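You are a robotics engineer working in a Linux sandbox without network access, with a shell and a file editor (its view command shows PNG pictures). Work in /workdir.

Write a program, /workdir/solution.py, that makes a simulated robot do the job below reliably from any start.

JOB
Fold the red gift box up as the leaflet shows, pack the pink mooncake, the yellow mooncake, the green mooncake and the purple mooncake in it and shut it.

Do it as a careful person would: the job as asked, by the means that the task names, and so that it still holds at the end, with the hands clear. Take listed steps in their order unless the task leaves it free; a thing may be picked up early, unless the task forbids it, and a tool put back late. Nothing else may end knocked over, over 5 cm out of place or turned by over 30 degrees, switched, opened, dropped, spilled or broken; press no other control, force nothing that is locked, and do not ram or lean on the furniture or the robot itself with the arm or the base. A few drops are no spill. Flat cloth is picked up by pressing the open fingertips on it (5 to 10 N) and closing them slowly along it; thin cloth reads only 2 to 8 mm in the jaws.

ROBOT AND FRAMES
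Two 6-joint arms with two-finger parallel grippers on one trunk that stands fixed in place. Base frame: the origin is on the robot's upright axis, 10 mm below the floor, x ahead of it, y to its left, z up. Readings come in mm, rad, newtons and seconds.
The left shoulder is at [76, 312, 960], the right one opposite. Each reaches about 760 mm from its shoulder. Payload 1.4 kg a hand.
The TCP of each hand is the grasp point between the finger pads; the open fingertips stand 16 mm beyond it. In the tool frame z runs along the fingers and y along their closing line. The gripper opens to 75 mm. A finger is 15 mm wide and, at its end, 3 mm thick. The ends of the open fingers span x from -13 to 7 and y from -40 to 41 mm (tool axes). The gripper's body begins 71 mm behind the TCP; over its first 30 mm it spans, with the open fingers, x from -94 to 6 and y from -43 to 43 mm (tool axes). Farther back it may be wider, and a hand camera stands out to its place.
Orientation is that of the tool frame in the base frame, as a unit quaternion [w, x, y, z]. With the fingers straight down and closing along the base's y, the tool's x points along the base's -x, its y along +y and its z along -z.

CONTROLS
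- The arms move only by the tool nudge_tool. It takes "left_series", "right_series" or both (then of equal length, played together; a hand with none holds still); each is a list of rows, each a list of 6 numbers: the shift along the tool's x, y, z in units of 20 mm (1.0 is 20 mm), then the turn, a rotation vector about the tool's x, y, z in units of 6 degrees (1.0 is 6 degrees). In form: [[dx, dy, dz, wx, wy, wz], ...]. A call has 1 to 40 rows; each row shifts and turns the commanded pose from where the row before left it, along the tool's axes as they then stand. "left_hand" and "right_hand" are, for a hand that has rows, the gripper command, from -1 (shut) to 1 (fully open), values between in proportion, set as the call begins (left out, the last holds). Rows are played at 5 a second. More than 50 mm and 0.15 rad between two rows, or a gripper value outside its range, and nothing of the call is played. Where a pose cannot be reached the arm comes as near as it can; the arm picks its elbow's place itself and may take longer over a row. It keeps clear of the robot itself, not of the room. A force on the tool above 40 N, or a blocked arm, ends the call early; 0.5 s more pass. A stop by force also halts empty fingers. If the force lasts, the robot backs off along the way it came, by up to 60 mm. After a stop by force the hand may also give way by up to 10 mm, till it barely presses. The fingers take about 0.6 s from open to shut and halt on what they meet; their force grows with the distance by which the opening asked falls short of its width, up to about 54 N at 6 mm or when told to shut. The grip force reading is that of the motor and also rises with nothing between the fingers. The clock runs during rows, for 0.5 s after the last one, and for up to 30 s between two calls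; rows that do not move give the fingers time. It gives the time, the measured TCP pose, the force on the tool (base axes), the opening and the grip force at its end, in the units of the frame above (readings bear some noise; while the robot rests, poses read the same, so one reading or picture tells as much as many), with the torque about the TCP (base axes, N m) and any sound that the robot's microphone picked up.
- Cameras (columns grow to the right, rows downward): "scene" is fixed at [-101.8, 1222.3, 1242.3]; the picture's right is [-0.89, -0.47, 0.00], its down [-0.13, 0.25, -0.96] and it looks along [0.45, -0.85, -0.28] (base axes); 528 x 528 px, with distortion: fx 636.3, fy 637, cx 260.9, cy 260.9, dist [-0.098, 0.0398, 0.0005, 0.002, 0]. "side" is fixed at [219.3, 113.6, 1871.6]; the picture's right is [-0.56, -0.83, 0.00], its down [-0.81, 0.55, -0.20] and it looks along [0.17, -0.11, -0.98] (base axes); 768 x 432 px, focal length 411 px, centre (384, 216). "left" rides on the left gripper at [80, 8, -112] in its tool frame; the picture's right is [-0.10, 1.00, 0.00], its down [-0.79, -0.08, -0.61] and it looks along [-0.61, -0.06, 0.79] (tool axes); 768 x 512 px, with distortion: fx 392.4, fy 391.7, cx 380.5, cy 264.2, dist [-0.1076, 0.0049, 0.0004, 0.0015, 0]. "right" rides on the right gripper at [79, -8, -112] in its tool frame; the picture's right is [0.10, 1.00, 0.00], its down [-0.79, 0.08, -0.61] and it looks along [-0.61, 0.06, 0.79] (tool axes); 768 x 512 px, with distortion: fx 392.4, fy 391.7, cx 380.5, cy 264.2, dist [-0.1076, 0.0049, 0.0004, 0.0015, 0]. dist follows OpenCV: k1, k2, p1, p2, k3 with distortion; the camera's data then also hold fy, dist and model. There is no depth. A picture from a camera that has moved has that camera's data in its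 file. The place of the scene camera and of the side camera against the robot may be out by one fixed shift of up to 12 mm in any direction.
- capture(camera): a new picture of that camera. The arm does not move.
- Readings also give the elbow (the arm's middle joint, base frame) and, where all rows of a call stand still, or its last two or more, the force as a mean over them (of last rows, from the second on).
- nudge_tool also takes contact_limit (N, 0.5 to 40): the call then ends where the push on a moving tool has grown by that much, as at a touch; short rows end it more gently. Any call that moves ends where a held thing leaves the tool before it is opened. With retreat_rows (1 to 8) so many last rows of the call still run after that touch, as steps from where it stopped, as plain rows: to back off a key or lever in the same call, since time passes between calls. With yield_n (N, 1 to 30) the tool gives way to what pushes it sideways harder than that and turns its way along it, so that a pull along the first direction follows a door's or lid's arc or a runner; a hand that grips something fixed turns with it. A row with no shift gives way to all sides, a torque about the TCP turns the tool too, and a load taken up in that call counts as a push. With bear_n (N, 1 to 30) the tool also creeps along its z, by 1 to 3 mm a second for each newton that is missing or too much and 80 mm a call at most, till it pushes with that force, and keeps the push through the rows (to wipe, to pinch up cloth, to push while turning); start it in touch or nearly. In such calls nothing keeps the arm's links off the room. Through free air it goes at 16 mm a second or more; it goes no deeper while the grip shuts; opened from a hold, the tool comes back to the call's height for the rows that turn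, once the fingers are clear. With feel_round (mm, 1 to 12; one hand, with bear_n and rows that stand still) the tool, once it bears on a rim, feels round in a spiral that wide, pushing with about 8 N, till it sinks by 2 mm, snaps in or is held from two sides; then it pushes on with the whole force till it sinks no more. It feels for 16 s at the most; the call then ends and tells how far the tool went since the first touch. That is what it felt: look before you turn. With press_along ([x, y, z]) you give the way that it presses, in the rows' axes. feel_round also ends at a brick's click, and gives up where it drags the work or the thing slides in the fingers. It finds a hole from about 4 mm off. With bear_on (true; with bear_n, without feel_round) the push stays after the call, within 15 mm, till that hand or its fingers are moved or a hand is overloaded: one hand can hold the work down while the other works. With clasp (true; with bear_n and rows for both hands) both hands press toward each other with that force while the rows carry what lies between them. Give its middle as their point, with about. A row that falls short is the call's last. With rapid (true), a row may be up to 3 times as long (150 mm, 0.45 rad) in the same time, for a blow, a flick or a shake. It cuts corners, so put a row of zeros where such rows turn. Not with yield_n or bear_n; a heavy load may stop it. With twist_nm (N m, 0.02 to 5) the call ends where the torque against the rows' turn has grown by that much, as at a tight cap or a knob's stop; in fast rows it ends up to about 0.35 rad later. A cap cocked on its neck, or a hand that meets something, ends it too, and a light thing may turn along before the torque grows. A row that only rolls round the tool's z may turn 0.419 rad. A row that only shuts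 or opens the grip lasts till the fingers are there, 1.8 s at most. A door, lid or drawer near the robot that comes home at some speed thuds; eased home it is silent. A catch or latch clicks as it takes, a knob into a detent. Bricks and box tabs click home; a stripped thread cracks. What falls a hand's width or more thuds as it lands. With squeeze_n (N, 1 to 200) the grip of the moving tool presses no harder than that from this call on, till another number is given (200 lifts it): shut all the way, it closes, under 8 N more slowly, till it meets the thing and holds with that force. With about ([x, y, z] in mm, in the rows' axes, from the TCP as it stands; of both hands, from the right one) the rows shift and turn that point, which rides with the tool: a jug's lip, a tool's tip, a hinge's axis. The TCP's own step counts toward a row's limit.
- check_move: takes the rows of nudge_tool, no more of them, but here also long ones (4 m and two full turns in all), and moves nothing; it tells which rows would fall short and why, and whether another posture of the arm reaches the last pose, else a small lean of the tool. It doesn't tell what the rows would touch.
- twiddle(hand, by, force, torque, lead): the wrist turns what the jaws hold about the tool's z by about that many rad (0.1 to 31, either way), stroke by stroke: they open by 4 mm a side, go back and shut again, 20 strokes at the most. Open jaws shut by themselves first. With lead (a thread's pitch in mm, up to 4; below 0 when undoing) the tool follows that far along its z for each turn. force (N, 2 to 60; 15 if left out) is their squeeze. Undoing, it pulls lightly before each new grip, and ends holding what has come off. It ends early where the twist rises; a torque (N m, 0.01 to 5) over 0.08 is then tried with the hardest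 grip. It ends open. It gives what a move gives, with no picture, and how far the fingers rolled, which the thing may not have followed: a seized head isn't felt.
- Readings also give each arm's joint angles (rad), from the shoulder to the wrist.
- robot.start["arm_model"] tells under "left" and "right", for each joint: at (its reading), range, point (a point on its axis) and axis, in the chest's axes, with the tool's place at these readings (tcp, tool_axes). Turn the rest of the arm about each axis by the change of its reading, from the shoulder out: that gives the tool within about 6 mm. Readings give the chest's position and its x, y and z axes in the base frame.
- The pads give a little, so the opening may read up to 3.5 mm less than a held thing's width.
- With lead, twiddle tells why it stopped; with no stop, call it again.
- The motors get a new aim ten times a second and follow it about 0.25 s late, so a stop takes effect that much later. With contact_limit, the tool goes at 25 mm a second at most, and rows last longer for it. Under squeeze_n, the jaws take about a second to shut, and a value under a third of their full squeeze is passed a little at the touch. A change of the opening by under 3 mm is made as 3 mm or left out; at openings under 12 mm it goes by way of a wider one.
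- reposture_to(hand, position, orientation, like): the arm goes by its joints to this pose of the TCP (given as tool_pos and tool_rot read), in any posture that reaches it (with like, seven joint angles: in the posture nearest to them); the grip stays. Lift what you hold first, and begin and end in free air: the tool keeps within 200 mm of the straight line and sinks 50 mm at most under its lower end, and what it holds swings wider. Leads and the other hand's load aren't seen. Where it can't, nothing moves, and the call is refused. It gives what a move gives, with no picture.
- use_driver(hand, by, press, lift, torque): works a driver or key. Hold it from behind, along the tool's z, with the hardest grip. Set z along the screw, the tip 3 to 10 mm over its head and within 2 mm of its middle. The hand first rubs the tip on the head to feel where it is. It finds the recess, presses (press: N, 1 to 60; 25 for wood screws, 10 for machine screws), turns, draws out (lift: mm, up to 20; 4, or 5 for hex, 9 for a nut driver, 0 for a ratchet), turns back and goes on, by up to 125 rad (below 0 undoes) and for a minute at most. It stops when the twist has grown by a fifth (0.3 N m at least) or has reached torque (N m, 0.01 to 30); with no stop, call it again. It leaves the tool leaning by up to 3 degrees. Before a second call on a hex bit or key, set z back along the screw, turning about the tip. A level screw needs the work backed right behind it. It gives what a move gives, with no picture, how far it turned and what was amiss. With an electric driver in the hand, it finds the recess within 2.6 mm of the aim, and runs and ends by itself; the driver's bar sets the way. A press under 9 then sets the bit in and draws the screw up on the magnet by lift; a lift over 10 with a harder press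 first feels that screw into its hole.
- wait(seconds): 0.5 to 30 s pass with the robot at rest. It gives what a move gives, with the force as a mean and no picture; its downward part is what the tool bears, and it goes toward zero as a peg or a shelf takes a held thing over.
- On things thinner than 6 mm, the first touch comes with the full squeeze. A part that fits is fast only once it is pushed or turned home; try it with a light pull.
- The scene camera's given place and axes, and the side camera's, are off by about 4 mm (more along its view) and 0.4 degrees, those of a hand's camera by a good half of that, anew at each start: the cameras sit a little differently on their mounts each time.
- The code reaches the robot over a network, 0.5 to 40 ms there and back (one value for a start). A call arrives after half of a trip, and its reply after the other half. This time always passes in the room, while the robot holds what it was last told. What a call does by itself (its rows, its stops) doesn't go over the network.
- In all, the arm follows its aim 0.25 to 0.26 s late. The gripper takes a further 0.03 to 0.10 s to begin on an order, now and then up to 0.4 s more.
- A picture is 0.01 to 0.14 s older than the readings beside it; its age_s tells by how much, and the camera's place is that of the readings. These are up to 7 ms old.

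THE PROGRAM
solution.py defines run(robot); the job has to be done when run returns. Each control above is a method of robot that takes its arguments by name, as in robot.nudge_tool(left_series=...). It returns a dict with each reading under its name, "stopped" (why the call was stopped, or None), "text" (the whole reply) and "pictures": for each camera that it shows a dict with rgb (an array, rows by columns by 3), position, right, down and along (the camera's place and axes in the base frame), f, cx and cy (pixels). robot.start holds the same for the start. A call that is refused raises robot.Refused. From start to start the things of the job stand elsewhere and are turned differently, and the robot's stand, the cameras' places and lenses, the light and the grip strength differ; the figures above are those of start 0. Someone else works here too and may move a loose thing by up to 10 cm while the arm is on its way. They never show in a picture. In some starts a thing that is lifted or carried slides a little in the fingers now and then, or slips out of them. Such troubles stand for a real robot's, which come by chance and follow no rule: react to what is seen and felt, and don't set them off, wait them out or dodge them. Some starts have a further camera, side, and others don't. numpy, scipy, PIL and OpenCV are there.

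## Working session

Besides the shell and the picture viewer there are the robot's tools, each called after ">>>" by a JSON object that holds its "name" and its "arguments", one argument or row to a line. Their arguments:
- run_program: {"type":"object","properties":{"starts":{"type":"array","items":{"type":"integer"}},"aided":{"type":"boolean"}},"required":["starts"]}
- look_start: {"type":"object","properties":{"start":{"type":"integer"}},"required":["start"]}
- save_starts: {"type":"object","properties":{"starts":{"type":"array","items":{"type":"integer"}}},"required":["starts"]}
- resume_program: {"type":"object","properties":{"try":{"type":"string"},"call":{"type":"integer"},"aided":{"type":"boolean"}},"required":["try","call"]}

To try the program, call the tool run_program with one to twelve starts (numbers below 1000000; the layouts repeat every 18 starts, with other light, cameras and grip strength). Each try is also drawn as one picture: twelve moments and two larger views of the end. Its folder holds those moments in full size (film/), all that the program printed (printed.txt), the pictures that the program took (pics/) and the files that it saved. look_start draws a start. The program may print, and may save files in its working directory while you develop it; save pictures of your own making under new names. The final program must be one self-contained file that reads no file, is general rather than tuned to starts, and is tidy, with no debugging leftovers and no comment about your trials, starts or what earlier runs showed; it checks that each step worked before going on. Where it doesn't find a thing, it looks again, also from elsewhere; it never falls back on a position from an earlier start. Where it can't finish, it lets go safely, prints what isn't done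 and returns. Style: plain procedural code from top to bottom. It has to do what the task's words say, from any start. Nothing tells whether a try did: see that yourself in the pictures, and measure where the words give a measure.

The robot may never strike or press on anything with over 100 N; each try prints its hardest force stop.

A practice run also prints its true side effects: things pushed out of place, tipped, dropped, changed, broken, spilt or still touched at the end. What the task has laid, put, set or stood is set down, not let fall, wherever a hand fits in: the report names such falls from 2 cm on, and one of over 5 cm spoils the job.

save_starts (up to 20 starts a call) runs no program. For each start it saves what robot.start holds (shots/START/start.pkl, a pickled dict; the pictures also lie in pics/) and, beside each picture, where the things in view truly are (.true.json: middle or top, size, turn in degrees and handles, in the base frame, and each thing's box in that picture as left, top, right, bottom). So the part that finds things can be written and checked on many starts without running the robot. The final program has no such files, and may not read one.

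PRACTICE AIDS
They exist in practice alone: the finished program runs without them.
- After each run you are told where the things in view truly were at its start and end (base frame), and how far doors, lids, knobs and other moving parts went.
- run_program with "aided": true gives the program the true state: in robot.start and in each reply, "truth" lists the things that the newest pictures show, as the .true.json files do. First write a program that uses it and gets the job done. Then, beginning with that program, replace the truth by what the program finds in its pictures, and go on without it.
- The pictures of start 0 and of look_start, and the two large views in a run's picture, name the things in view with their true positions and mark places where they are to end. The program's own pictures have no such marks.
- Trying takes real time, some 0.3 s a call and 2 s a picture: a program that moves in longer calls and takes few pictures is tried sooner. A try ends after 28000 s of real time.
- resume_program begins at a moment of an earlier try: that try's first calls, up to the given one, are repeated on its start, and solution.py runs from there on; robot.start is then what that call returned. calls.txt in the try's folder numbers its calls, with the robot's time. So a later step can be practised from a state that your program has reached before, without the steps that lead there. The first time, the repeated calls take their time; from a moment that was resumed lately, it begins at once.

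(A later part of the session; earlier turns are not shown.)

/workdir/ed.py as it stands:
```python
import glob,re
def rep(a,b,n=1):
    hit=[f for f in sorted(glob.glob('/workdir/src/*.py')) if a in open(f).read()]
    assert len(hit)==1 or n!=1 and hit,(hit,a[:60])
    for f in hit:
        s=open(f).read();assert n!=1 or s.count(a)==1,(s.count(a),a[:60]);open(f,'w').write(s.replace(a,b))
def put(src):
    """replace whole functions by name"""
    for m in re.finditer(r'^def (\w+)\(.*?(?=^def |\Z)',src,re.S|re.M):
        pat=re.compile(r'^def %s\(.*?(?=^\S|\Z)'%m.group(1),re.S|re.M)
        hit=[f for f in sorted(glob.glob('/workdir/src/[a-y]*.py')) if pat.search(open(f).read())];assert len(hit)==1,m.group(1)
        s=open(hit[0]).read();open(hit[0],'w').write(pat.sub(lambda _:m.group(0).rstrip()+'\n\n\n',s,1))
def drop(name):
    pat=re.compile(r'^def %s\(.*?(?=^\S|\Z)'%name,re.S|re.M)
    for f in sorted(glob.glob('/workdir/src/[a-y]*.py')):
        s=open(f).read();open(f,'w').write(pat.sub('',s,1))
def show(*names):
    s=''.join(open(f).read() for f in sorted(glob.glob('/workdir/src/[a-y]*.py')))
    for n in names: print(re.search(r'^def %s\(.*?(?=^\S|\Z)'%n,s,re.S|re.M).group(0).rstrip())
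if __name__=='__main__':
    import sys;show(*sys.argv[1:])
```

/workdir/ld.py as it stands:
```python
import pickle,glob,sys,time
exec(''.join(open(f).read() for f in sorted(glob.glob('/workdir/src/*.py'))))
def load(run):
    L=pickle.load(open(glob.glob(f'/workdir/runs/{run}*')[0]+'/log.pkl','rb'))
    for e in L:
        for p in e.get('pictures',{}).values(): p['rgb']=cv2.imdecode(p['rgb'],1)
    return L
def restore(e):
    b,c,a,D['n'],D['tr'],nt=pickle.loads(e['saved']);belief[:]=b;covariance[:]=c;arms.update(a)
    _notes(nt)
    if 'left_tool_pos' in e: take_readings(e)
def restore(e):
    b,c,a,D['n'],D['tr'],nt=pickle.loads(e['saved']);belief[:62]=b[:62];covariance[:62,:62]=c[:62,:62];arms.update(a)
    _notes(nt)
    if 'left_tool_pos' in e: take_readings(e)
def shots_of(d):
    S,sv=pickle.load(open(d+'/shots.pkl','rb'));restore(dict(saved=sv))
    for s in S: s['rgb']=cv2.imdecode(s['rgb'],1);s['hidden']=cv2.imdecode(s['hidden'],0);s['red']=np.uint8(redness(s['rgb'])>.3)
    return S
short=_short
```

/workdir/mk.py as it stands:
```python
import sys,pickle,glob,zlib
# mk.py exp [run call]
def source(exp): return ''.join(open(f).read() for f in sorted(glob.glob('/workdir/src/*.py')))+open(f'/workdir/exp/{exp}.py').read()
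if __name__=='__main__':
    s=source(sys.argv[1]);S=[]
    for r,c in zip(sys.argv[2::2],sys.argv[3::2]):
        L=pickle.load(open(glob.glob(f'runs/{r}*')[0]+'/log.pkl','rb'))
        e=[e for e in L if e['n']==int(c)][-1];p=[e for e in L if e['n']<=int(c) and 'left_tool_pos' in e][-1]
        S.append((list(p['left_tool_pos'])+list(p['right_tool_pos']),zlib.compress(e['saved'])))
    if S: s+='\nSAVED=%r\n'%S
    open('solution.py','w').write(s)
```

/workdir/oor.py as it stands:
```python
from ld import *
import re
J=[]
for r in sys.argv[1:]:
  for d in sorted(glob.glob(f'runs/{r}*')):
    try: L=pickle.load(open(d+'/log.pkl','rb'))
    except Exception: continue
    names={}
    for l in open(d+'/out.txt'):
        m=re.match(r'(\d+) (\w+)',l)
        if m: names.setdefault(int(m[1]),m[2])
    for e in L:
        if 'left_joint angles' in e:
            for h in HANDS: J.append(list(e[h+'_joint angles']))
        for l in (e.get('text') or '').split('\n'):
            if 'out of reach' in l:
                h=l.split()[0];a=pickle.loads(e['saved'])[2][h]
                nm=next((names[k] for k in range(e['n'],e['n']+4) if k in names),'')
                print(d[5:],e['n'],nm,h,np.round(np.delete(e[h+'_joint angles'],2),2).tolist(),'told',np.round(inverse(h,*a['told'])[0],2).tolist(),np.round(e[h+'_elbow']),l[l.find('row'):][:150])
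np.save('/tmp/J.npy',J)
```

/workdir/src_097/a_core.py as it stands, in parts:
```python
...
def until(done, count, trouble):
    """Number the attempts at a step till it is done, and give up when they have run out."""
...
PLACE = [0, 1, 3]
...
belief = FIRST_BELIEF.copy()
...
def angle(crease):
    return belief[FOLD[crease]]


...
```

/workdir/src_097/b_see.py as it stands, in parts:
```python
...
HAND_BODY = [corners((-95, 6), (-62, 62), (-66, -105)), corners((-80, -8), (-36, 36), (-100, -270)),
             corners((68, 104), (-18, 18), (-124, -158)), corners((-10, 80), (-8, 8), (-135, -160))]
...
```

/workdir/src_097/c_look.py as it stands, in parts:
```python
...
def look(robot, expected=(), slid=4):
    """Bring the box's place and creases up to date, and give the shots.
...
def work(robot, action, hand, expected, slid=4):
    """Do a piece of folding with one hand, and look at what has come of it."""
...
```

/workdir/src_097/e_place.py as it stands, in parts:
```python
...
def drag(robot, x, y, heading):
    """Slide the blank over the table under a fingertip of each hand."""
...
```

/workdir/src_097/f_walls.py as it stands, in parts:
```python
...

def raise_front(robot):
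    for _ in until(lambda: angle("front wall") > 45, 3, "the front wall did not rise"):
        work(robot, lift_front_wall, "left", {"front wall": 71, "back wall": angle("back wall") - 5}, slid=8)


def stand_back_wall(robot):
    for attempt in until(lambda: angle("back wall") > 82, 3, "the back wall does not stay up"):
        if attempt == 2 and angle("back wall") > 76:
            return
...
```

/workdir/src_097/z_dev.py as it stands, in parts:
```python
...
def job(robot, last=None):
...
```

```bash
cd /workdir && cat sm.py; for s in 303 307 325; do tail -1 runs/097_start$s/out.txt | cut -c1-250; done; python3 oor.py 097; ./w 097_start310 250 270 f | cut -c1-150; ./w 097_start325 290 305 f | cut -c1-150
```

```text
# sm.py [run] [all]: one paragraph a start; only what is unusual
import sys,glob,re,os
r=sys.argv[1] if len(sys.argv)>1 else sorted(os.listdir('runs'))[-1][:3]
for d in sorted(glob.glob(f'runs/{r}*')):
    o=[]
    for l in open(d+'/out.txt'):
        t=l.split()
        if 'LOOK' in l:
            k=[x for x in re.findall(r'[A-Z]+=\S+',l) if len(sys.argv)>2 or re.search(r'\d[+-](\d\d|[89])$',x) and not re.match(r'[LR][BF]E=-',x)]
            e=re.search(r' e\((.*?)\)',l)
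            if e and max(abs(float(x)) for x in e.group(1).split())>3.5: k.append(e.group(0).strip())
            if k: o.append(t[0]+':'+','.join(k).replace('=',''))
        elif 'STEP' in l: o.append('|'+t[0])
        elif 'spot' in l:
            v=re.findall(r'-?\d+\.\d*',l)
            if not v or max(abs(float(v[0])),abs(float(v[1])))>12: o.append(t[1][:2]+('?' if not v else '!'))
        elif re.search('UNFIN|REFUS|MISHAP|RESURV|TRACK|PACKED.*False|left the tool',l): o.append('**'+l.strip()[:100])
        elif 'SOUND' in l: o.append(l.strip()[8:-2].replace('heard: ','').replace('click','c')[:60])
        elif 'END' in l: o.append(t[1]+' '+' '.join(x for x in t if re.match(r'(L|TF|[LR]IW|[LR]LW)=',x)))
    print(d[14:],' '.join(o))
END t=858 BL=807,-4,877/-87 BW=91 FW=89 GM=439,39,760/1 L=91 LBE=90 LFE=90 LIW=100 LLW=97 LOW=90 LWT=80 PM=383,37,760/-2 PM=439,-19,760/-87 RBE=90 RFE=90 RGB=403,9,746/-89 RIW=95 RLW=97 ROW=90 RWT=84 TF=89 YM=384,-20,760/5
END t=979 BL=719,-532,868/-127 BW=91 FW=89 GM=472,-122,750/171 L=91 LBE=90 LFE=90 LIW=97 LLW=97 LOW=90 LWT=82 PM=404,-116,750/176 PM=460,-184,750/87 RBE=90 RFE=90 RGB=424,-151,737/-93 RIW=97 RLW=97 ROW=90 RWT=82 TF=89 YM=406,-185,750/-174
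END t=888 BL=719,-532,870/-127 BW=91 FW=89 GM=474,-103,753/180 L=91 LBE=90 LFE=90 LIW=99 LLW=97 LOW=90 LWT=80 PM=415,-103,753/179 PM=471,-165,753/90 RBE=90 RFE=90 RGB=436,-134,739/-90 RIW=93 RLW=97 ROW=90 RWT=86 TF=89 YM=417,-166,753/-179
097_start303 232 grip left [0.6, 0.37, 2.3, 0.05, 1.07, -0.84] told [0.59, 0.37, 2.31, 0.09, 1.09, -0.84] [ 155.  235. 1206.] row 1 (row 1: the arm can't take that pose from this posture; short by 0.0 mm and 0.052 rad)
097_start307 239 grip left [0.78, 0.8, 1.54, 0.36, 1.09, -0.87] told [0.79, 0.82, 1.56, 0.39, 1.11, -0.86] [ 208.  152. 1144.] row 1 (row 1: the arm can't take that pose from this posture; short by 0.0 mm and 0.07 rad)
097_start307 270 grip left [0.76, 1.0, 1.13, 0.55, 1.72, 0.52] told [0.76, 1.06, 1.11, 0.57, 1.7, 0.54] [ 236.  133. 1102.] row 1 (row 1: the arm can't take that pose from this posture; short by 0.0 mm and 0.07 rad)
097_start325 224 grip left [0.8, 0.74, 1.64, 0.3, 1.11, -0.81] told [0.81, 0.75, 1.66, 0.33, 1.13, -0.79] [ 197.  158. 1155.] row 1 (row 1: the arm can't take that pose from this posture; short by 0.0 mm and 0.07 rad)
097_start325 255 grip left [0.78, 0.93, 1.28, 0.5, 1.77, 0.62] told [0.77, 0.98, 1.27, 0.52, 1.74, 0.64] [ 225.  138. 1118.] row 1 (row 1: the arm can't take that pose from this posture; short by 0.0 mm and 0.07 rad)
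250 roll_in l(116 5 76)e(-9 2 8)F(1 0 -2)g51.6/0 LBE=90 LFE=90 LIW=6 LOW=90 LWT=7 
251 roll_in l(81 5 57)e(-5 1 -2)F(2 0 3)g51.8/1 LIW=12 LWT=85 
252 roll_in l(86 5 20)e(-13 7 6)F(0 -3 3)g51.8/0 LIW=37 LOW=88 LWT=97 
253 grip l (26,) (78 11 26) g26.2/2 LIW=57 
256 roll_in l(78 10 13)e(0 0 0)F(0 -1 0)g26.1/1 LIW=62 
257 grip l (0, 45, 1.2) (80 11 13) g18.3/44 BW=86 LIW=87 LWT=81 
258 grip l (0, 4, 1.2) (80 11 13) g18.6/6 
259 grip l (0, 45, 1.2) (85 11 13) g8.8/50 LIW=110 LOW=90 LWT=71 
260 grip l (0, 4, 1.2) (85 11 13) g9.4/8 
 SOUND ['heard: click, click']
261 roll_in l(85 24 12)e(0 -6 -1)F(0 -3 6)g9.4/4 LIW=100 LWT=80 RGB=404,-1,752/-89t1 
262 roll_in l(85 17 12)e(1 0 -2)F(-2 1 0)g9.4/4 
263 grip l (40,) (86 16 11) g40.4/0 
264 roll_in l(150 -20 130)e(5 7 -2)F(0 0 -1)g40.4/0 
268 LOOK (94 100 100) e(0.2 -0.6 0.0) LOW=90+0 LWT=80-0 LIW=99+0 RFE=88-10
269 clasp l(44 -66 70)e(0 -1 1)F(0 0 1)g44.9/0 
270 clasp l(42 -65 30)e(3 -3 -1)F(1 0 1)g44.9/0 
290 grip r (26,) (80 11 22) g24.3/2 RIW=60 
291 roll_in r(82 0 4)e(-4 12 14)F(1 -4 9)g25.0/5 
292 grip r (30,) (77 7 8) g30.2/1 
293 roll_in r(82 0 4)e(-5 7 4)F(0 -1 2)g30.2/0 
294 grip r (0, 45, 1.2) (85 7 8) g8.8/50 RIW=109 RWT=71 
295 grip r (0, 4, 1.2) (85 7 8) g9.6/6 
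 SOUND ['heard: click, click']
296 roll_in r(85 24 12)e(1 -9 -3)F(0 -6 11)g9.6/6 BW=89 RGB=437,-134,741/-97t1 RIW=94 RWT=87 
297 roll_in r(86 15 10)e(-1 1 -1)F(-1 1 -3)g9.4/6 
298 grip r (40,) (87 14 9) g40.4/0 
299 roll_in r(150 -20 130)e(8 13 0)F(-1 -2 0)g40.4/0 L=-13 
303 LOOK (91 100 98) e(-0.2 0.3 -0.1) ROW=90+0 RWT=86-6 RIW=93+6
303 STEP packing the mooncakes t=0 BL=719,-532,870/-127 BW=89 FW=89 GM=454,-636,750/140 L=-13 LBE=90 LFE=90 LIW=99 LLW=1 LOW=90 LWT=80 PM=238,-540,750
304 clasp l(46 -72 27)e(-4 4 2)F(-1 2 0)g2.9/25 
305 grip l (45,) (45 -74 28) g45.4/0 
```

```bash
cd /workdir && sed -i "s/\[^\*\]\*\/OOR \\\\1 \/g/\/OOR \\\\1 \/g/" q; cat q; sed -n 150,168p runs/091_start200/calls.txt | cut -c1-200; ./w 092_start200 148 168 f | cut -c1-150; sed -n 150,168p runs/092_start200/calls.txt | cut -c1-200
```

```text
#!/bin/bash
python3 sm.py $1 | sed -E 's/ [0-9]+:([LR][BF]E[-0-9+]+,?)+//g; s/(left|right) hand out of reach, approached as far as the arm can/OOR \1 /g; s/MISHAP a hand could not get to where it was sent//g' | cut -c1-700
150 253.9 s nudge_tool
151 253.9 s capture
152 253.9 s capture
153 254.0 s capture
154 254.0 s capture
155 257.6 s nudge_tool
156 260.7 s nudge_tool
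157 264.0 s nudge_tool
158 265.1 s nudge_tool
159 265.9 s reposture_to
160 266.6 s reposture_to
161 267.7 s nudge_tool
162 269.4 s nudge_tool
163 270.5 s nudge_tool
164 272.5 s nudge_tool
165 275.0 s nudge_tool
166 275.0 s capture
167 275.0 s capture
168 275.1 s capture
149 LOOK (25 85 99 100) e(0.8 0.2 -0.2) BW=47-0
149 STEP raising the front wall t=0 BL=767,77,867/-86 BW=47 GM=388,375,746/-168 L=1 PM=520,343,746/131 PM=561,-313,746/-91 RGB=332,10,735/-86 RLW=19 Y
150 lift_fr r(20 111 88)e(-1 -1 -2)F(2 -2 1) 
151 lift_fr r(20 160 7)e(-1 -3 0)F(1 -4 1) BW=44 RGB=352,12,781/-86t44 
152 lift_fr l(60 -97 147)e(5 -1 -3)F(0 1 1)g60.0/0 
153 lift_fr l(42 -53 106)e(7 -3 -6)F(2 -2 2)g60.0/0 
154 grip l (0, 40, 1.4) (41 -54 106) g2.6/52 
155 lift_fr r(260 60 200)e(0 2 -2)F(-1 -1 -1) 
156 lift_fr l(42 -64 30)e(-4 11 5)F(1 -1 2)g2.6/52 FW=84 RGB=347,9,737/-87t2 
157 lift_fr l(42 -43 21)e(-1 10 0)F(-2 -1 5)g2.6/52 FW=127 RGB=343,10,735/-87 
158 lift_fr l(42 -64 30)e(3 -9 1)F(0 1 2)g2.6/52 FW=92 RGB=323,12,736/-87 
159 carry l(32 1 30)e(-3 3 3)F(1 -2 0)g2.6/52 FW=88 RGB=398,-1,736/-91t1 
160 clasp l(40 -62 35)e(1 1 0)F(0 1 -1)g2.6/52 FW=85 
161 grip l (45,) (40 -59 37) g45.5/0 FW=70 RGB=401,-3,735/-91 
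162 clasp l(190 -62 163)e(0 4 0)F(0 -2 -1)g45.5/0 
167 LOOK (54 72 100 92) e(0.3 -0.5 0.0) FW=70+1 BW=43-0
167 STEP standing the back wall upright t=0 BL=767,77,867/-86 BW=43 FW=70 GM=388,375,746/-168 PM=520,343,746/131 PM=561,-313,746/-91 RGB=401,-3,735/-9
168 set_bac r(160 164 60)e(1 -3 -5)F(0 -5 0)LIM-0.14 
150 248.0 s nudge_tool
151 251.1 s nudge_tool
152 254.5 s nudge_tool
153 256.0 s nudge_tool
154 259.5 s nudge_tool
155 263.0 s nudge_tool
156 265.6 s nudge_tool
157 270.3 s nudge_tool
158 272.0 s nudge_tool
159 273.7 s nudge_tool
160 274.4 s nudge_tool
161 275.6 s nudge_tool
162 277.9 s nudge_tool
163 279.8 s nudge_tool
164 279.9 s capture
165 279.9 s capture
166 279.9 s capture
167 279.9 s capture
168 284.8 s nudge_tool
```

```bash
cd /workdir && cat > solution.py <<'E'
def run(robot):
    print(robot.start["text"])
E
```

```text
(no output)
```

>>> {"name": "resume_program", "arguments": {
  "try": "091_start200",
  "call": 158
}}

```text
start 200: the program ran to its end; ended at 265 s after 0 calls; force stops 0; side effects: none; picture: runs/098_start200/film.png
truly, at the start (base frame, mm): red gift box middle [308.0, 19.0, 735.0], turned -83.0 degrees; pink mooncake middle [507.0, -232.0, 746.0], turned -104.0 degrees; red gift box inside top [312.0, 19.0, 737.0], turned -83.0 degrees; yellow mooncake middle [612.0, -121.0, 746.0], turned -147.0 degrees; green mooncake middle [393.0, 332.0, 746.0], turned -173.0 degrees; purple mooncake middle [520.0, 343.0, 746.0], turned 131.0 degrees; red gift box right inner wall middle [330.0, -161.0, 735.0], turned to 0.0 degrees (shut 90.0, open 0.0); red gift box right wall top middle [326.0, -130.0, 735.0], turned to 0.0 degrees (shut 90.0, open 0.0); red gift box left inner wall middle [285.0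, 199.0, 735.0], turned to 0.0 degrees (shut 90.0, open 0.0); red gift box right front ear middle [231.0, -105.0, 735.0], turned to -0.0 degrees (shut 90.0, open 0.0); red gift box right outer wall middle [322.0, -98.0, 735.0], turned to 0.0 degrees (shut 90.0, open 0.0); red gift box left wall top middle [289.0, 168.0, 735.0], turned to 0.0 degrees (shut 90.0, open 0.0); red gift box right back ear middle [413.0, -82.0, 735.0], turned to 0.0 degrees (shut 90.0, open 0.0); red gift box left outer wall middle [293.0, 136.0, 735.0], turned to 0.0 degrees (shut 90.0, open 0.0)
truly, at the end (base frame, mm): red gift box middle [345.0, 11.0, 780.0], turned -87.0 degrees; pink mooncake middle [559.0, -313.0, 746.0], turned -91.0 degrees; red gift box inside top [349.0, 11.0, 779.0], turned -87.0 degrees; yellow mooncake middle [473.0, -376.0, 746.0], turned 169.0 degrees; green mooncake middle [390.0, 373.0, 746.0], turned -167.0 degrees; purple mooncake middle [520.0, 343.0, 746.0], turned 131.0 degrees; red gift box lid middle [512.0, 20.0, 735.0], turned to 0.6 degrees (shut 90.0, open 0.0); red gift box left front ear middle [273.0, 121.0, 844.0], turned to 0.0 degrees (shut 90.0, open 0.0); red gift box back wall middle [420.0, 15.0, 736.0], turned to 43.3 degrees (shut 90.0, open 0.0); red gift box front wall middle [278.0, 8.0, 844.0], turned to 0.0 degrees (shut 90.0, open 0.0); red gift box right lid wing middle [518.0, -77.0, 742.0], turned to 18.5 degrees (shut 90.0, open 0.0); red gift box right back ear middle [425.0, -98.0, 736.0], turned to 0.1 degrees (shut 90.0, open 0.0); red gift box tuck flap middle [599.0, 24.0, 735.0], turned to -0.1 degrees (shut 90.0, open 0.0); red gift box left lid wing middle [508.0, 118.0, 735.0], turned to 0.0 degrees (shut 90.0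, open 0.0); red gift box left outer wall middle [339.0, 129.0, 780.0], turned to 0.0 degrees (shut 90.0, open 0.0); red gift box left back ear middle [413.0, 128.0, 736.0], turned to 0.0 degrees (shut 90.0, open 0.0)
truly, parts that move: red gift box right inner wall turns from 90 (shut) to 0 (open) degrees: 0 at the start, 0 to 0 on the way, -0 at the end; red gift box right wall top turns from 90 (shut) to 0 (open) degrees: 0 at the start, 0 to 0.1 on the way, 0.1 at the end; red gift box left inner wall turns from 90 (shut) to 0 (open) degrees: 0 at the start, 0 to 0 on the way, -0 at the end; red gift box right front ear turns from 90 (shut) to 0 (open) degrees: -0 at the start, -0 to -0 on the way, 0 at the end; red gift box right outer wall turns from 90 (shut) to 0 (open) degrees: 0 at the start, 0 to 0 on the way, 0 at the end; red gift box left wall top turns from 90 (shut) to 0 (open) degrees: 0 at the start, 0 to 0.1 on the way, 0.1 at the end; red gift box right back ear turns from 90 (shut) to 0 (open) degrees: 0 at the start, 0 to 0.1 on the way, 0.1 at the end; red gift box left outer wall turns from 90 (shut) to 0 (open) degrees: 0 at the start, 0 to 0 on the way, 0 at the end
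t: 265.1
left_tool_pos: [228.8, 62.6, 874.8]
left_tool_rot: [0.476, 0.671, 0.565, 0.057]
left_contact_force: [0.3, -0.8, 2.2]
left_wrist_torque: [0.02, 0.01, 0.06]
left_finger_gap: 60.3
left_gripper_force: 0.1
left_joint angles: [1.292, -0.244, 0.0, 2.89, -0.433, 2.018, -0.677]
left_elbow: [47.9, 342.0, 1216.1]
left hand out of reach, approached as far as the arm can: row 3 (row 3: the arm would meet the robot's body; short by 3.0 mm and 0.0 rad)
right_tool_pos: [483.1, 7.0, 770.4]
right_tool_rot: [0.266, -0.67, 0.693, 0.023]
right_contact_force: [-2.2, -2.2, 0.4]
right_wrist_torque: [-0.01, 0.0, -0.07]
right_finger_gap: 0.0
right_gripper_force: 40.2
right_joint angles: [0.66, 0.838, 0.0, 1.573, 0.199, 1.471, -0.85]
right_elbow: [231.2, -167.9, 1137.0]
left joints allow a turn about the tool's z of: [0.0, -0.524]
chest position: [-0.1, -0.0, 960.1]
chest axes: [[1.0, 0.0, 0.0], [0.0, 1.0, 0.0], [0.0, 0.0, 1.0]]
```

```bash
cd /workdir && python3 fin.py && cp final.py solution.py
```

```text
unused [] dups []
long [] 1828 lines
```

```bash
cd /workdir && cat > t.py <<'E'
from ld import *
T=Rotation.from_quat(np.roll([0.476, 0.671, 0.565, 0.057],-1)).as_matrix();p=np.array([228.8, 62.6, 874.8])+16*T[:,2]
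print(T)
for b in HAND_BODY: 
    P=p+b@T.T;print(P[np.argsort(P[:,0])][:4].round().tolist(), P[np.argsort(P[:,2])][:2].round().tolist())
E
python3 t.py; grep -h "STEP raising the front" runs/09[027]*/out.txt runs/08[569]*/out.txt | grep -o "BW=[0-9]*\|RGB=[^ ]*" | paste - - | sort -k2 | awk '{printf "%s %s; ", $1,$2}'
```

```text
[[ 0.4  0.7  0.6]
 [ 0.8  0.1 -0.6]
 [-0.5  0.7 -0.5]]
[[97.0, 31.0, 923.0], [121.0, 8.0, 902.0], [133.0, 113.0, 876.0], [157.0, 90.0, 855.0]] [[157.0, 90.0, 855.0], [133.0, 113.0, 876.0]]
[[19.0, 140.0, 1024.0], [44.0, 199.0, 990.0], [70.0, 147.0, 1074.0], [95.0, 205.0, 1041.0]] [[149.0, 101.0, 899.0], [123.0, 43.0, 932.0]]
[[153.0, 198.0, 907.0], [166.0, 227.0, 891.0], [174.0, 178.0, 889.0], [178.0, 201.0, 933.0]] [[187.0, 208.0, 872.0], [174.0, 178.0, 889.0]]
[[131.0, 136.0, 952.0], [142.0, 138.0, 963.0], [146.0, 122.0, 938.0], [158.0, 124.0, 949.0]] [[178.0, 195.0, 896.0], [190.0, 197.0, 908.0]]
BW=49 RGB=317,0,751/-86; BW=48 RGB=318,-19,737/-87; BW=47 RGB=325,6,742/-88; BW=47 RGB=332,10,735/-86; BW=46 RGB=332,6,745/-87; BW=48 RGB=336,-6,750/-90; BW=47 RGB=336,0,749/-91; BW=49 RGB=336,1,745/-92; BW=47 RGB=336,4,732/-93; BW=47 RGB=336,4,738/-86; BW=49 RGB=337,-5,737/-90; BW=46 RGB=337,0,733/-86; BW=46 RGB=337,4,735/-94; BW=47 RGB=338,-4,744/-91; BW=48 RGB=338,-8,741/-91; BW=48 RGB=339,-6,735/-87; BW=48 RGB=339,-9,732/-88; BW=46 RGB=340,4,736/-90; BW=47 RGB=340,4,746/-93; BW=48 RGB=341,-2,751/-92; BW=49 RGB=342,-9,744/-91; BW=49 RGB=342,7,750/-93; BW=49 RGB=343,-9,747/-86; BW=47 RGB=343,4,741/-87; BW=48 RGB=343,9,748/-94; BW=47 RGB=344,9,749/-94; BW=48 RGB=345,-5,751/-91; BW=48 RGB=345,-6,746/-94; BW=49 RGB=347,-13,746/-86; BW=49 RGB=351,5,748/-86; BW=48 RGB=353,16,739/-87; BW=49 RGB=354,5,750/-85; BW=49 RGB=356,10,738/-85; BW=49 RGB=358,2,749/-90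; BW=49 RGB=368,-9,746/-93; BW=49 RGB=368,1,747/-91; BW=46 RGB=368,37,749/-76; BW=49 RGB=369,-2,735/-91; BW=48 RGB=369,-5,751/-92; BW=49 RGB=370,-12,746/-93; BW=49 RGB=371,-12,737/-89; BW=48 RGB=372,-1,740/-86; BW=48 RGB=378,55,747/-77; BW=47 RGB=378,8,737/-89; BW=48 RGB=382,4,751/-88; BW=47 RGB=385,9,749/-89; BW=48 RGB=390,21,747/-88; BW=47 RGB=413,-142,742/-96; BW=47 RGB=419,-133,750/-90; BW=47 RGB=420,-137,747/-97; BW=47 RGB=420,-137,749/-97; BW=47 RGB=421,-131,737/-96; BW=46 RGB=421,-135,739/-95; BW=47 RGB=421,-136,733/-95; BW=47 RGB=423,-133,748/-95; 
```

```bash
cd /workdir && python3 - <<'E'
from ed import *
put('''
def raise_front(robot):
    for attempt in until(lambda: angle("front wall") > 45, 3, "the front wall did not rise"):
        if belief[0] < NEAR + (20 if attempt else -5):  # the hand needs room between the wall and the robot's body
            drag(robot, *belief[PLACE] + [25, 0, 0])
            look(robot, slid=10)
        work(robot, lift_front_wall, "left", {"front wall": 71, "back wall": angle("back wall") - 5}, slid=8)
''')
E
cat > exp/k.py <<'E'
def main(robot):
    global NEAR
    NEAR = 350
    job(robot, raise_front)
E
python3 mk.py k 092_start200 149
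```

```text
(no output)
```

>>> {"name": "resume_program", "arguments": {
  "try": "092_start200",
  "call": 149,
  "aided": true
}}

```text
start 200: the program ran to its end; ended at 290 s after 25 calls; force stops 0; side effects: none; picture: runs/099_start200/film.png
truly, at the start (base frame, mm): red gift box middle [308.0, 19.0, 735.0], turned -83.0 degrees; pink mooncake middle [507.0, -232.0, 746.0], turned -104.0 degrees; red gift box inside top [312.0, 19.0, 737.0], turned -83.0 degrees; yellow mooncake middle [612.0, -121.0, 746.0], turned -147.0 degrees; green mooncake middle [393.0, 332.0, 746.0], turned -173.0 degrees; purple mooncake middle [520.0, 343.0, 746.0], turned 131.0 degrees; red gift box right inner wall middle [330.0, -161.0, 735.0], turned to 0.0 degrees (shut 90.0, open 0.0); red gift box right wall top middle [326.0, -130.0, 735.0], turned to 0.0 degrees (shut 90.0, open 0.0); red gift box left inner wall middle [285.0, 199.0, 735.0], turned to 0.0 degrees (shut 90.0, open 0.0); red gift box right front ear middle [231.0, -105.0, 735.0], turned to -0.0 degrees (shut 90.0, open 0.0); red gift box right outer wall middle [322.0, -98.0, 735.0], turned to 0.0 degrees (shut 90.0, open 0.0); red gift box left wall top middle [289.0, 168.0, 735.0], turned to 0.0 degrees (shut 90.0, open 0.0); red gift box right back ear middle [413.0, -82.0, 735.0], turned to 0.0 degrees (shut 90.0, open 0.0); red gift box left outer wall middle [293.0, 136.0, 735.0], turned to 0.0 degrees (shut 90.0, open 0.0)
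truly, at the end (base frame, mm): red gift box middle [399.0, -2.0, 735.0], turned -91.0 degrees; pink mooncake middle [561.0, -313.0, 746.0], turned -91.0 degrees; red gift box inside top [403.0, -3.0, 737.0], turned -91.0 degrees; yellow mooncake middle [468.0, -375.0, 746.0], turned 169.0 degrees; green mooncake middle [388.0, 375.0, 746.0], turned -168.0 degrees; purple mooncake middle [520.0, 343.0, 746.0], turned 131.0 degrees; red gift box right inner wall middle [394.0, -184.0, 736.0], turned to -0.0 degrees (shut 90.0, open 0.0); red gift box left inner wall middle [404.0, 179.0, 736.0], turned to -0.0 degrees (shut 90.0, open 0.0); red gift box right wall top middle [395.0, -152.0, 736.0], turned to 0.1 degrees (shut 90.0, open 0.0); red gift box left wall top middle [403.0, 147.0, 736.0], turned to 0.1 degrees (shut 90.0, open 0.0); red gift box right lid wing middle [545.0, -103.0, 824.0], turned to 18.8 degrees (shut 90.0, open 0.0); red gift box right front ear middle [323.0, -114.0, 762.0], turned to 0.0 degrees (shut 90.0, open 0.0); red gift box left front ear middle [328.0, 113.0, 762.0], turned to 0.0 degrees (shut 90.0, open 0.0); red gift box right back ear middle [480.0, -118.0, 754.0], turned to 0.1 degrees (shut 90.0, open 0.0); red gift box right outer wall middle [396.0, -120.0, 736.0], turned to 0.6 degrees (shut 90.0, open 0.0); red gift box left outer wall middle [402.0, 115.0, 736.0], turned to 0.4 degrees (shut 90.0, open 0.0)
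truly, parts that move: red gift box right inner wall turns from 90 (shut) to 0 (open) degrees: 0 at the start, 0 to 0 on the way, -0 at the end; red gift box right wall top turns from 90 (shut) to 0 (open) degrees: 0 at the start, 0 to 0.1 on the way, 0.1 at the end; red gift box left inner wall turns from 90 (shut) to 0 (open) degrees: 0 at the start, 0 to 0 on the way, -0 at the end; red gift box right front ear turns from 90 (shut) to 0 (open) degrees: -0 at the start, -0 to -0 on the way, 0 at the end; red gift box right outer wall turns from 90 (shut) to 0 (open) degrees: 0 at the start, 0 to 0.7 on the way, 0.6 at the end; red gift box left wall top turns from 90 (shut) to 0 (open) degrees: 0 at the start, 0 to 0.1 on the way, 0.1 at the end; red gift box right back ear turns from 90 (shut) to 0 (open) degrees: 0 at the start, 0 to 0.1 on the way, 0.1 at the end; red gift box left outer wall turns from 90 (shut) to 0 (open) degrees: 0 at the start, 0 to 0.9 on the way, 0.4 at the end
```

```bash
cd /workdir && ./w 099_start200 149 645 f | cut -c1-170; python3 fin.py && cp final.py solution.py
```

```text
149 STEP raising the front wall t=244 BL=767,77,867/-86 BW=47 GM=388,375,746/-168 L=1 PM=520,343,746/131 PM=561,-313,746/-91 RGB=332,10,735/-86 RLW=19 YM=468,-375,746/169
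150 drag l(108 7 16)e(2 -2 0)F(0 0 1) r(108 -7 16)e(1 -2 -2)F(0 1 0) 
151 drag l(108 7 2)e(4 -4 -2)F(-2 2 5) r(108 -7 2)e(1 -3 -1)F(-1 2 6) 
152 drag l(106 32 2)e(6 12 -1)F(1 -5 7) r(109 18 2)e(3 8 -1)F(1 -5 9) RGB=365,12,735/-87 
153 drag l(106 32 62)e(0 5 4)F(1 0 -2) r(109 18 62)e(-1 5 2)F(-1 -1 -1) 
157 LOOK (30 43 100) e(-0.2 0.4 -0.1)
158 lift_fr r(20 114 87)e(1 -5 -1)F(1 -2 0) 
159 lift_fr r(20 160 6)e(-1 -2 1)F(1 -3 0) BW=44 RGB=384,12,780/-87t44 
160 lift_fr l(60 -99 145)e(4 -2 -4)F(1 1 2)g60.0/0 
161 lift_fr l(42 -55 104)e(5 -2 -4)F(1 -1 1)g60.0/0 
162 grip l (0, 40, 1.4) (42 -55 105) g2.6/52 
163 lift_fr r(260 60 200)e(1 2 -1)F(0 0 0) 
164 lift_fr l(42 -64 30)e(-5 13 6)F(1 -1 1)g2.6/52 FW=83 RGB=381,8,738/-88t2 
165 lift_fr l(42 -43 21)e(-2 11 0)F(0 -1 5)g2.6/53 FW=127 RGB=376,10,735/-88 
166 lift_fr l(42 -64 30)e(4 -10 1)F(1 0 1)g2.6/52 FW=92 RGB=354,13,736/-88 
167 carry l(33 -32 30)e(-1 2 3)F(1 -2 0)g2.6/52 FW=89 RGB=397,-1,736/-91 
168 clasp l(41 -62 35)e(0 1 2)F(-1 0 -1)g2.6/52 FW=86 RGB=399,-2,738/-91t3 
169 grip l (45,) (41 -61 39) g45.5/0 FW=70 RGB=399,-2,735/-91 
170 clasp l(191 -62 163)e(2 -1 1)F(0 -2 -1)g45.5/0 
174 LOOK (61 85 92) e(0.0 -0.9 -0.4) FW=70+1 BW=43-0
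END t=290 BL=767,77,867/-86 BW=43 FW=70 GM=388,375,746/-168 PM=520,343,746/131 PM=561,-313,746/-91 RGB=399,-2,735/-91 RLW=19 ROW=1 YM=468,-375,746/169
unused [] dups []
long [] 1831 lines
```

```bash
cd /workdir && python3 fin.py && cmp final.py solution.py && wc -l solution.py && cp solution.py final_100.py
```

```text
unused [] dups []
long [] 1831 lines
1830 solution.py
```

>>> {"name": "run_program", "arguments": {
  "starts": [400,401,402,403,404,405,406,407,408,409,410,411]
}}

```text
start 400: the program ran to its end; ended at 885 s after 515 calls; force stops 0; side effects: none; picture: runs/100_start400/film.png
truly, at the start (base frame, mm): red gift box middle [421.0, 64.0, 750.0], turned -78.0 degrees; pink mooncake middle [597.0, -219.0, 760.0], turned -142.0 degrees; red gift box inside top [425.0, 65.0, 751.0], turned -78.0 degrees; yellow mooncake middle [491.0, -309.0, 760.0], turned -46.0 degrees; green mooncake middle [519.0, 353.0, 760.0], turned 104.0 degrees; purple mooncake middle [690.0, 253.0, 760.0], turned 15.0 degrees; red gift box left outer wall middle [396.0, 179.0, 750.0], turned to 0.0 degrees (shut 90.0, open 0.0); red gift box left wall top middle [390.0, 210.0, 750.0], turned to 0.0 degrees (shut 90.0, open 0.0); red gift box right front ear middle [356.0, -66.0, 750.0], turned to -0.0 degrees (shut 90.0, open 0.0); red gift box left front ear middle [308.0, 155.0, 750.0], turned to -0.0 degrees (shut 90.0, open 0.0); red gift box left inner wall middle [383.0, 242.0, 750.0], turned to 0.0 degrees (shut 90.0, open 0.0); red gift box right wall top middle [453.0, -82.0, 750.0], turned to 0.0 degrees (shut 90.0, open 0.0); red gift box right outer wall middle [446.0, -51.0, 750.0], turned to 0.0 degrees (shut 90.0, open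 0.0); red gift box left back ear middle [487.0, 194.0, 750.0], turned to 0.0 degrees (shut 90.0, open 0.0); red gift box right inner wall middle [460.0, -114.0, 750.0], turned to 0.0 degrees (shut 90.0, open 0.0); red gift box front wall middle [331.0, 44.0, 750.0], turned to 0.0 degrees (shut 90.0, open 0.0)
truly, at the end (base frame, mm): red gift box middle [399.0, 3.0, 750.0], turned -90.0 degrees; red gift box left wall top middle [398.0, 89.0, 808.0], turned to 81.4 degrees (shut 90.0, open 0.0); red gift box right wall top middle [399.0, -82.0, 808.0], turned to 80.9 degrees (shut 90.0, open 0.0); red gift box left outer wall middle [398.0, 92.0, 779.0], turned to 89.6 degrees (shut 90.0, open 0.0); red gift box left inner wall middle [398.0, 85.0, 780.0], turned to 97.8 degrees (shut 90.0, open 0.0); red gift box right outer wall middle [399.0, -85.0, 779.0], turned to 89.6 degrees (shut 90.0, open 0.0); red gift box right inner wall middle [399.0, -78.0, 780.0], turned to 98.3 degrees (shut 90.0, open 0.0)
truly, parts that move: red gift box left outer wall turns from 90 (shut) to 0 (open) degrees: 0 at the start, -0.1 to 91.1 on the way, 89.6 at the end; red gift box left wall top turns from 90 (shut) to 0 (open) degrees: 0 at the start, 0 to 98.3 on the way, 81.4 at the end; red gift box right front ear turns from 90 (shut) to 0 (open) degrees: -0 at the start, -0 to 153.2 on the way, 89.6 at the end; red gift box left front ear turns from 90 (shut) to 0 (open) degrees: -0 at the start, -0 to 154.3 on the way, 89.6 at the end; red gift box left inner wall turns from 90 (shut) to 0 (open) degrees: 0 at the start, 0 to 108.5 on the way, 97.8 at the end; red gift box right wall top turns from 90 (shut) to 0 (open) degrees: 0 at the start, 0 to 98.5 on the way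, 80.9 at the end; red gift box right outer wall turns from 90 (shut) to 0 (open) degrees: 0 at the start, 0 to 90.6 on the way, 89.6 at the end; red gift box left back ear turns from 90 (shut) to 0 (open) degrees: 0 at the start, -44.5 to 137.9 on the way, 89.6 at the end
The box is folded, packed and shut.

start 401: the program ran to its end; ended at 1057 s after 745 calls; force stops 0; side effects: green mooncake was let fall 2 cm into its place; picture: runs/100_start401/film.png
truly, at the start (base frame, mm): red gift box middle [434.0, -126.0, 737.0], turned 14.0 degrees; pink mooncake middle [453.0, -355.0, 748.0], turned -56.0 degrees; red gift box inside top [433.0, -122.0, 739.0], turned 14.0 degrees; yellow mooncake middle [325.0, -306.0, 748.0], turned -94.0 degrees; green mooncake middle [618.0, 198.0, 748.0], turned -134.0 degrees; purple mooncake middle [615.0, 21.0, 748.0], turned -7.0 degrees; red gift box left front ear middle [346.0, -242.0, 737.0], turned to -0.0 degrees (shut 90.0, open 0.0); red gift box left wall top middle [289.0, -162.0, 737.0], turned to 0.0 degrees (shut 90.0, open 0.0); red gift box left outer wall middle [320.0, -154.0, 737.0], turned to 0.0 degrees (shut 90.0, open 0.0); red gift box left inner wall middle [258.0, -170.0, 737.0], turned to 0.0 degrees (shut 90.0, open 0.0); red gift box front wall middle [456.0, -216.0, 737.0], turned to 0.0 degrees (shut 90.0, open 0.0); red gift box left back ear middle [302.0, -64.0, 737.0], turned to 0.0 degrees (shut 90.0, open 0.0); red gift box back wall middle [412.0, -36.0, 737.0], turned to -0.0 degrees (shut 90.0, open 0.0); red gift box right front ear middle [566.0, -188.0, 737.0], turned to -0.0 degrees (shut 90.0, open 0.0); red gift box tuck flap middle [369.0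, 138.0, 737.0], turned to -0.0 degrees (shut 90.0, open 0.0); red gift box left lid wing middle [294.0, 31.0, 737.0], turned to 0.0 degrees (shut 90.0, open 0.0)
truly, at the end (base frame, mm): red gift box middle [395.0, 5.0, 737.0], turned -86.0 degrees; pink mooncake middle [433.0, -22.0, 751.0], turned -86.0 degrees; red gift box inside top [399.0, 5.0, 739.0], turned -86.0 degrees; yellow mooncake middle [373.0, -26.0, 751.0], turned -86.0 degrees; green mooncake middle [607.0, 253.0, 759.0], turned -100.0 degrees; purple mooncake middle [562.0, 281.0, 748.0], turned -2.0 degrees; red gift box left wall top middle [389.0, 90.0, 796.0], turned to 80.2 degrees (shut 90.0, open 0.0); red gift box left lid wing middle [470.0, 109.0, 857.0], turned to 0.3 degrees (shut 90.0, open 0.0); red gift box left outer wall middle [389.0, 93.0, 767.0], turned to 89.6 degrees (shut 90.0, open 0.0); red gift box right front ear middle [365.0, -82.0, 766.0], turned to 89.6 degrees (shut 90.0, open 0.0); red gift box right wall top middle [401.0, -80.0, 796.0], turned to 84.7 degrees (shut 90.0, open 0.0); red gift box left inner wall middle [389.0, 86.0, 768.0], turned to 99.0 degrees (shut 90.0, open 0.0); red gift box right outer wall middle [401.0, -83.0, 767.0], turned to 89.5 degrees (shut 90.0, open 0.0); red gift box right lid wing middle [478.0, -87.0, 859.0], turned to 15.1 degrees (shut 90.0, open 0.0); red gift box right inner wall middle [401.0, -76.0, 768.0], turned to 94.6 degrees (shut 90.0, open 0.0)
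truly, parts that move: red gift box left front ear turns from 90 (shut) to 0 (open) degrees: -0 at the start, -0 to 156 on the way, 89.6 at the end; red gift box left wall top turns from 90 (shut) to 0 (open) degrees: 0 at the start, 0 to 98 on the way, 80.2 at the end; red gift box left outer wall turns from 90 (shut) to 0 (open) degrees: 0 at the start, -0.1 to 91.2 on the way, 89.6 at the end; red gift box left inner wall turns from 90 (shut) to 0 (open) degrees: 0 at the start, 0 to 109.3 on the way, 99 at the end; red gift box front wall turns from 90 (shut) to 0 (open) degrees: 0 at the start, 0 to 127.6 on the way, 89.2 at the end; red gift box left back ear turns from 90 (shut) to 0 (open) degrees: 0 at the start, -47.2 to 137.8 on the way, 89.6 at the end; red gift box back wall turns from 90 (shut) to 0 (open) degrees: -0 at the start, -0.1 to 153.7 on the way, 89.2 at the end; red gift box right front ear turns from 90 (shut) to 0 (open) degrees: -0 at the start, -0 to 155.6 on the way, 89.6 at the end
Trouble: the yellow mooncake slipped out of the fingers
Trouble: the green mooncake slipped out of the fingers
Trouble: the green mooncake is not packed
Trouble: the green mooncake is not packed
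Trouble: the green mooncake is not packed
Not done: packing the mooncakes, folding the lid's flaps, shutting the lid.

start 402: the program ran to its end; ended at 856 s after 499 calls; force stops 0; side effects: none; picture: runs/100_start402/film.png
truly, at the start (base frame, mm): red gift box middle [415.0, -82.0, 733.0], turned -81.0 degrees; pink mooncake middle [655.0, -297.0, 743.0], turned 113.0 degrees; red gift box inside top [419.0, -81.0, 734.0], turned -81.0 degrees; yellow mooncake middle [468.0, -390.0, 743.0], turned 42.0 degrees; green mooncake middle [372.0, 247.0, 743.0], turned 126.0 degrees; purple mooncake middle [613.0, 218.0, 743.0], turned -167.0 degrees; red gift box right front ear middle [343.0, -209.0, 733.0], turned to -0.0 degrees (shut 90.0, open 0.0); red gift box left front ear middle [306.0, 15.0, 733.0], turned to -0.0 degrees (shut 90.0, open 0.0); red gift box right outer wall middle [434.0, -198.0, 733.0], turned to 0.0 degrees (shut 90.0, open 0.0); red gift box front wall middle [323.0, -97.0, 733.0], turned to 0.0 degrees (shut 90.0, open 0.0); red gift box right wall top middle [439.0, -230.0, 733.0], turned to 0.0 degrees (shut 90.0, open 0.0); red gift box left wall top middle [391.0, 66.0, 733.0], turned to 0.0 degrees (shut 90.0, open 0.0); red gift box left inner wall middle [386.0, 97.0, 733.0], turned to 0.0 degrees (shut 90.0, open 0.0); red gift box right inner wall middle [444.0, -261.0, 733.0], turned to 0.0 degrees (shut 90.0, open 0.0); red gift box left outer wall middle [396.0, 34.0, 733.0], turned to 0.0 degrees (shut 90.0, open 0.0); red gift box right back ear middle [524.0, -179.0, 733.0], turned to 0.0 degrees (shut 90.0, open 0.0)
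truly, at the end (base frame, mm): red gift box middle [378.0, 14.0, 733.0], turned -87.0 degrees; red gift box left wall top middle [373.0, 99.0, 791.0], turned to 86.6 degrees (shut 90.0, open 0.0); red gift box left outer wall middle [373.0, 103.0, 762.0], turned to 89.5 degrees (shut 90.0, open 0.0); red gift box left inner wall middle [374.0, 96.0, 763.0], turned to 92.6 degrees (shut 90.0, open 0.0); red gift box right wall top middle [382.0, -71.0, 791.0], turned to 85.9 degrees (shut 90.0, open 0.0); red gift box right outer wall middle [382.0, -74.0, 762.0], turned to 89.5 degrees (shut 90.0, open 0.0); red gift box right inner wall middle [382.0, -67.0, 763.0], turned to 93.3 degrees (shut 90.0, open 0.0); red gift box right lid wing middle [381.0, -60.0, 767.0], turned to 97.2 degrees (shut 90.0, open 0.0)
truly, parts that move: red gift box right front ear turns from 90 (shut) to 0 (open) degrees: -0 at the start, -0 to 155.3 on the way, 89.6 at the end; red gift box left front ear turns from 90 (shut) to 0 (open) degrees: -0 at the start, -0 to 155.5 on the way, 89.6 at the end; red gift box right outer wall turns from 90 (shut) to 0 (open) degrees: 0 at the start, 0 to 90.5 on the way, 89.5 at the end; red gift box front wall turns from 90 (shut) to 0 (open) degrees: 0 at the start, 0 to 127.4 on the way, 89.1 at the end; red gift box right wall top turns from 90 (shut) to 0 (open) degrees: 0 at the start, 0 to 98.9 on the way, 85.9 at the end; red gift box left wall top turns from 90 (shut) to 0 (open) degrees: 0 at the start, 0 to 97.9 on the way, 86.6 at the end; red gift box left inner wall turns from 90 (shut) to 0 (open) degrees: 0 at the start, 0 to 110.1 on the way, 92.6 at the end; red gift box right inner wall turns from 90 (shut) to 0 (open) degrees: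 0 at the start, 0 to 109.6 on the way, 93.3 at the end
The box is folded, packed and shut.

start 403: the program ran to its end; ended at 928 s after 549 calls; force stops 0; side effects: none; picture: runs/100_start403/film.png
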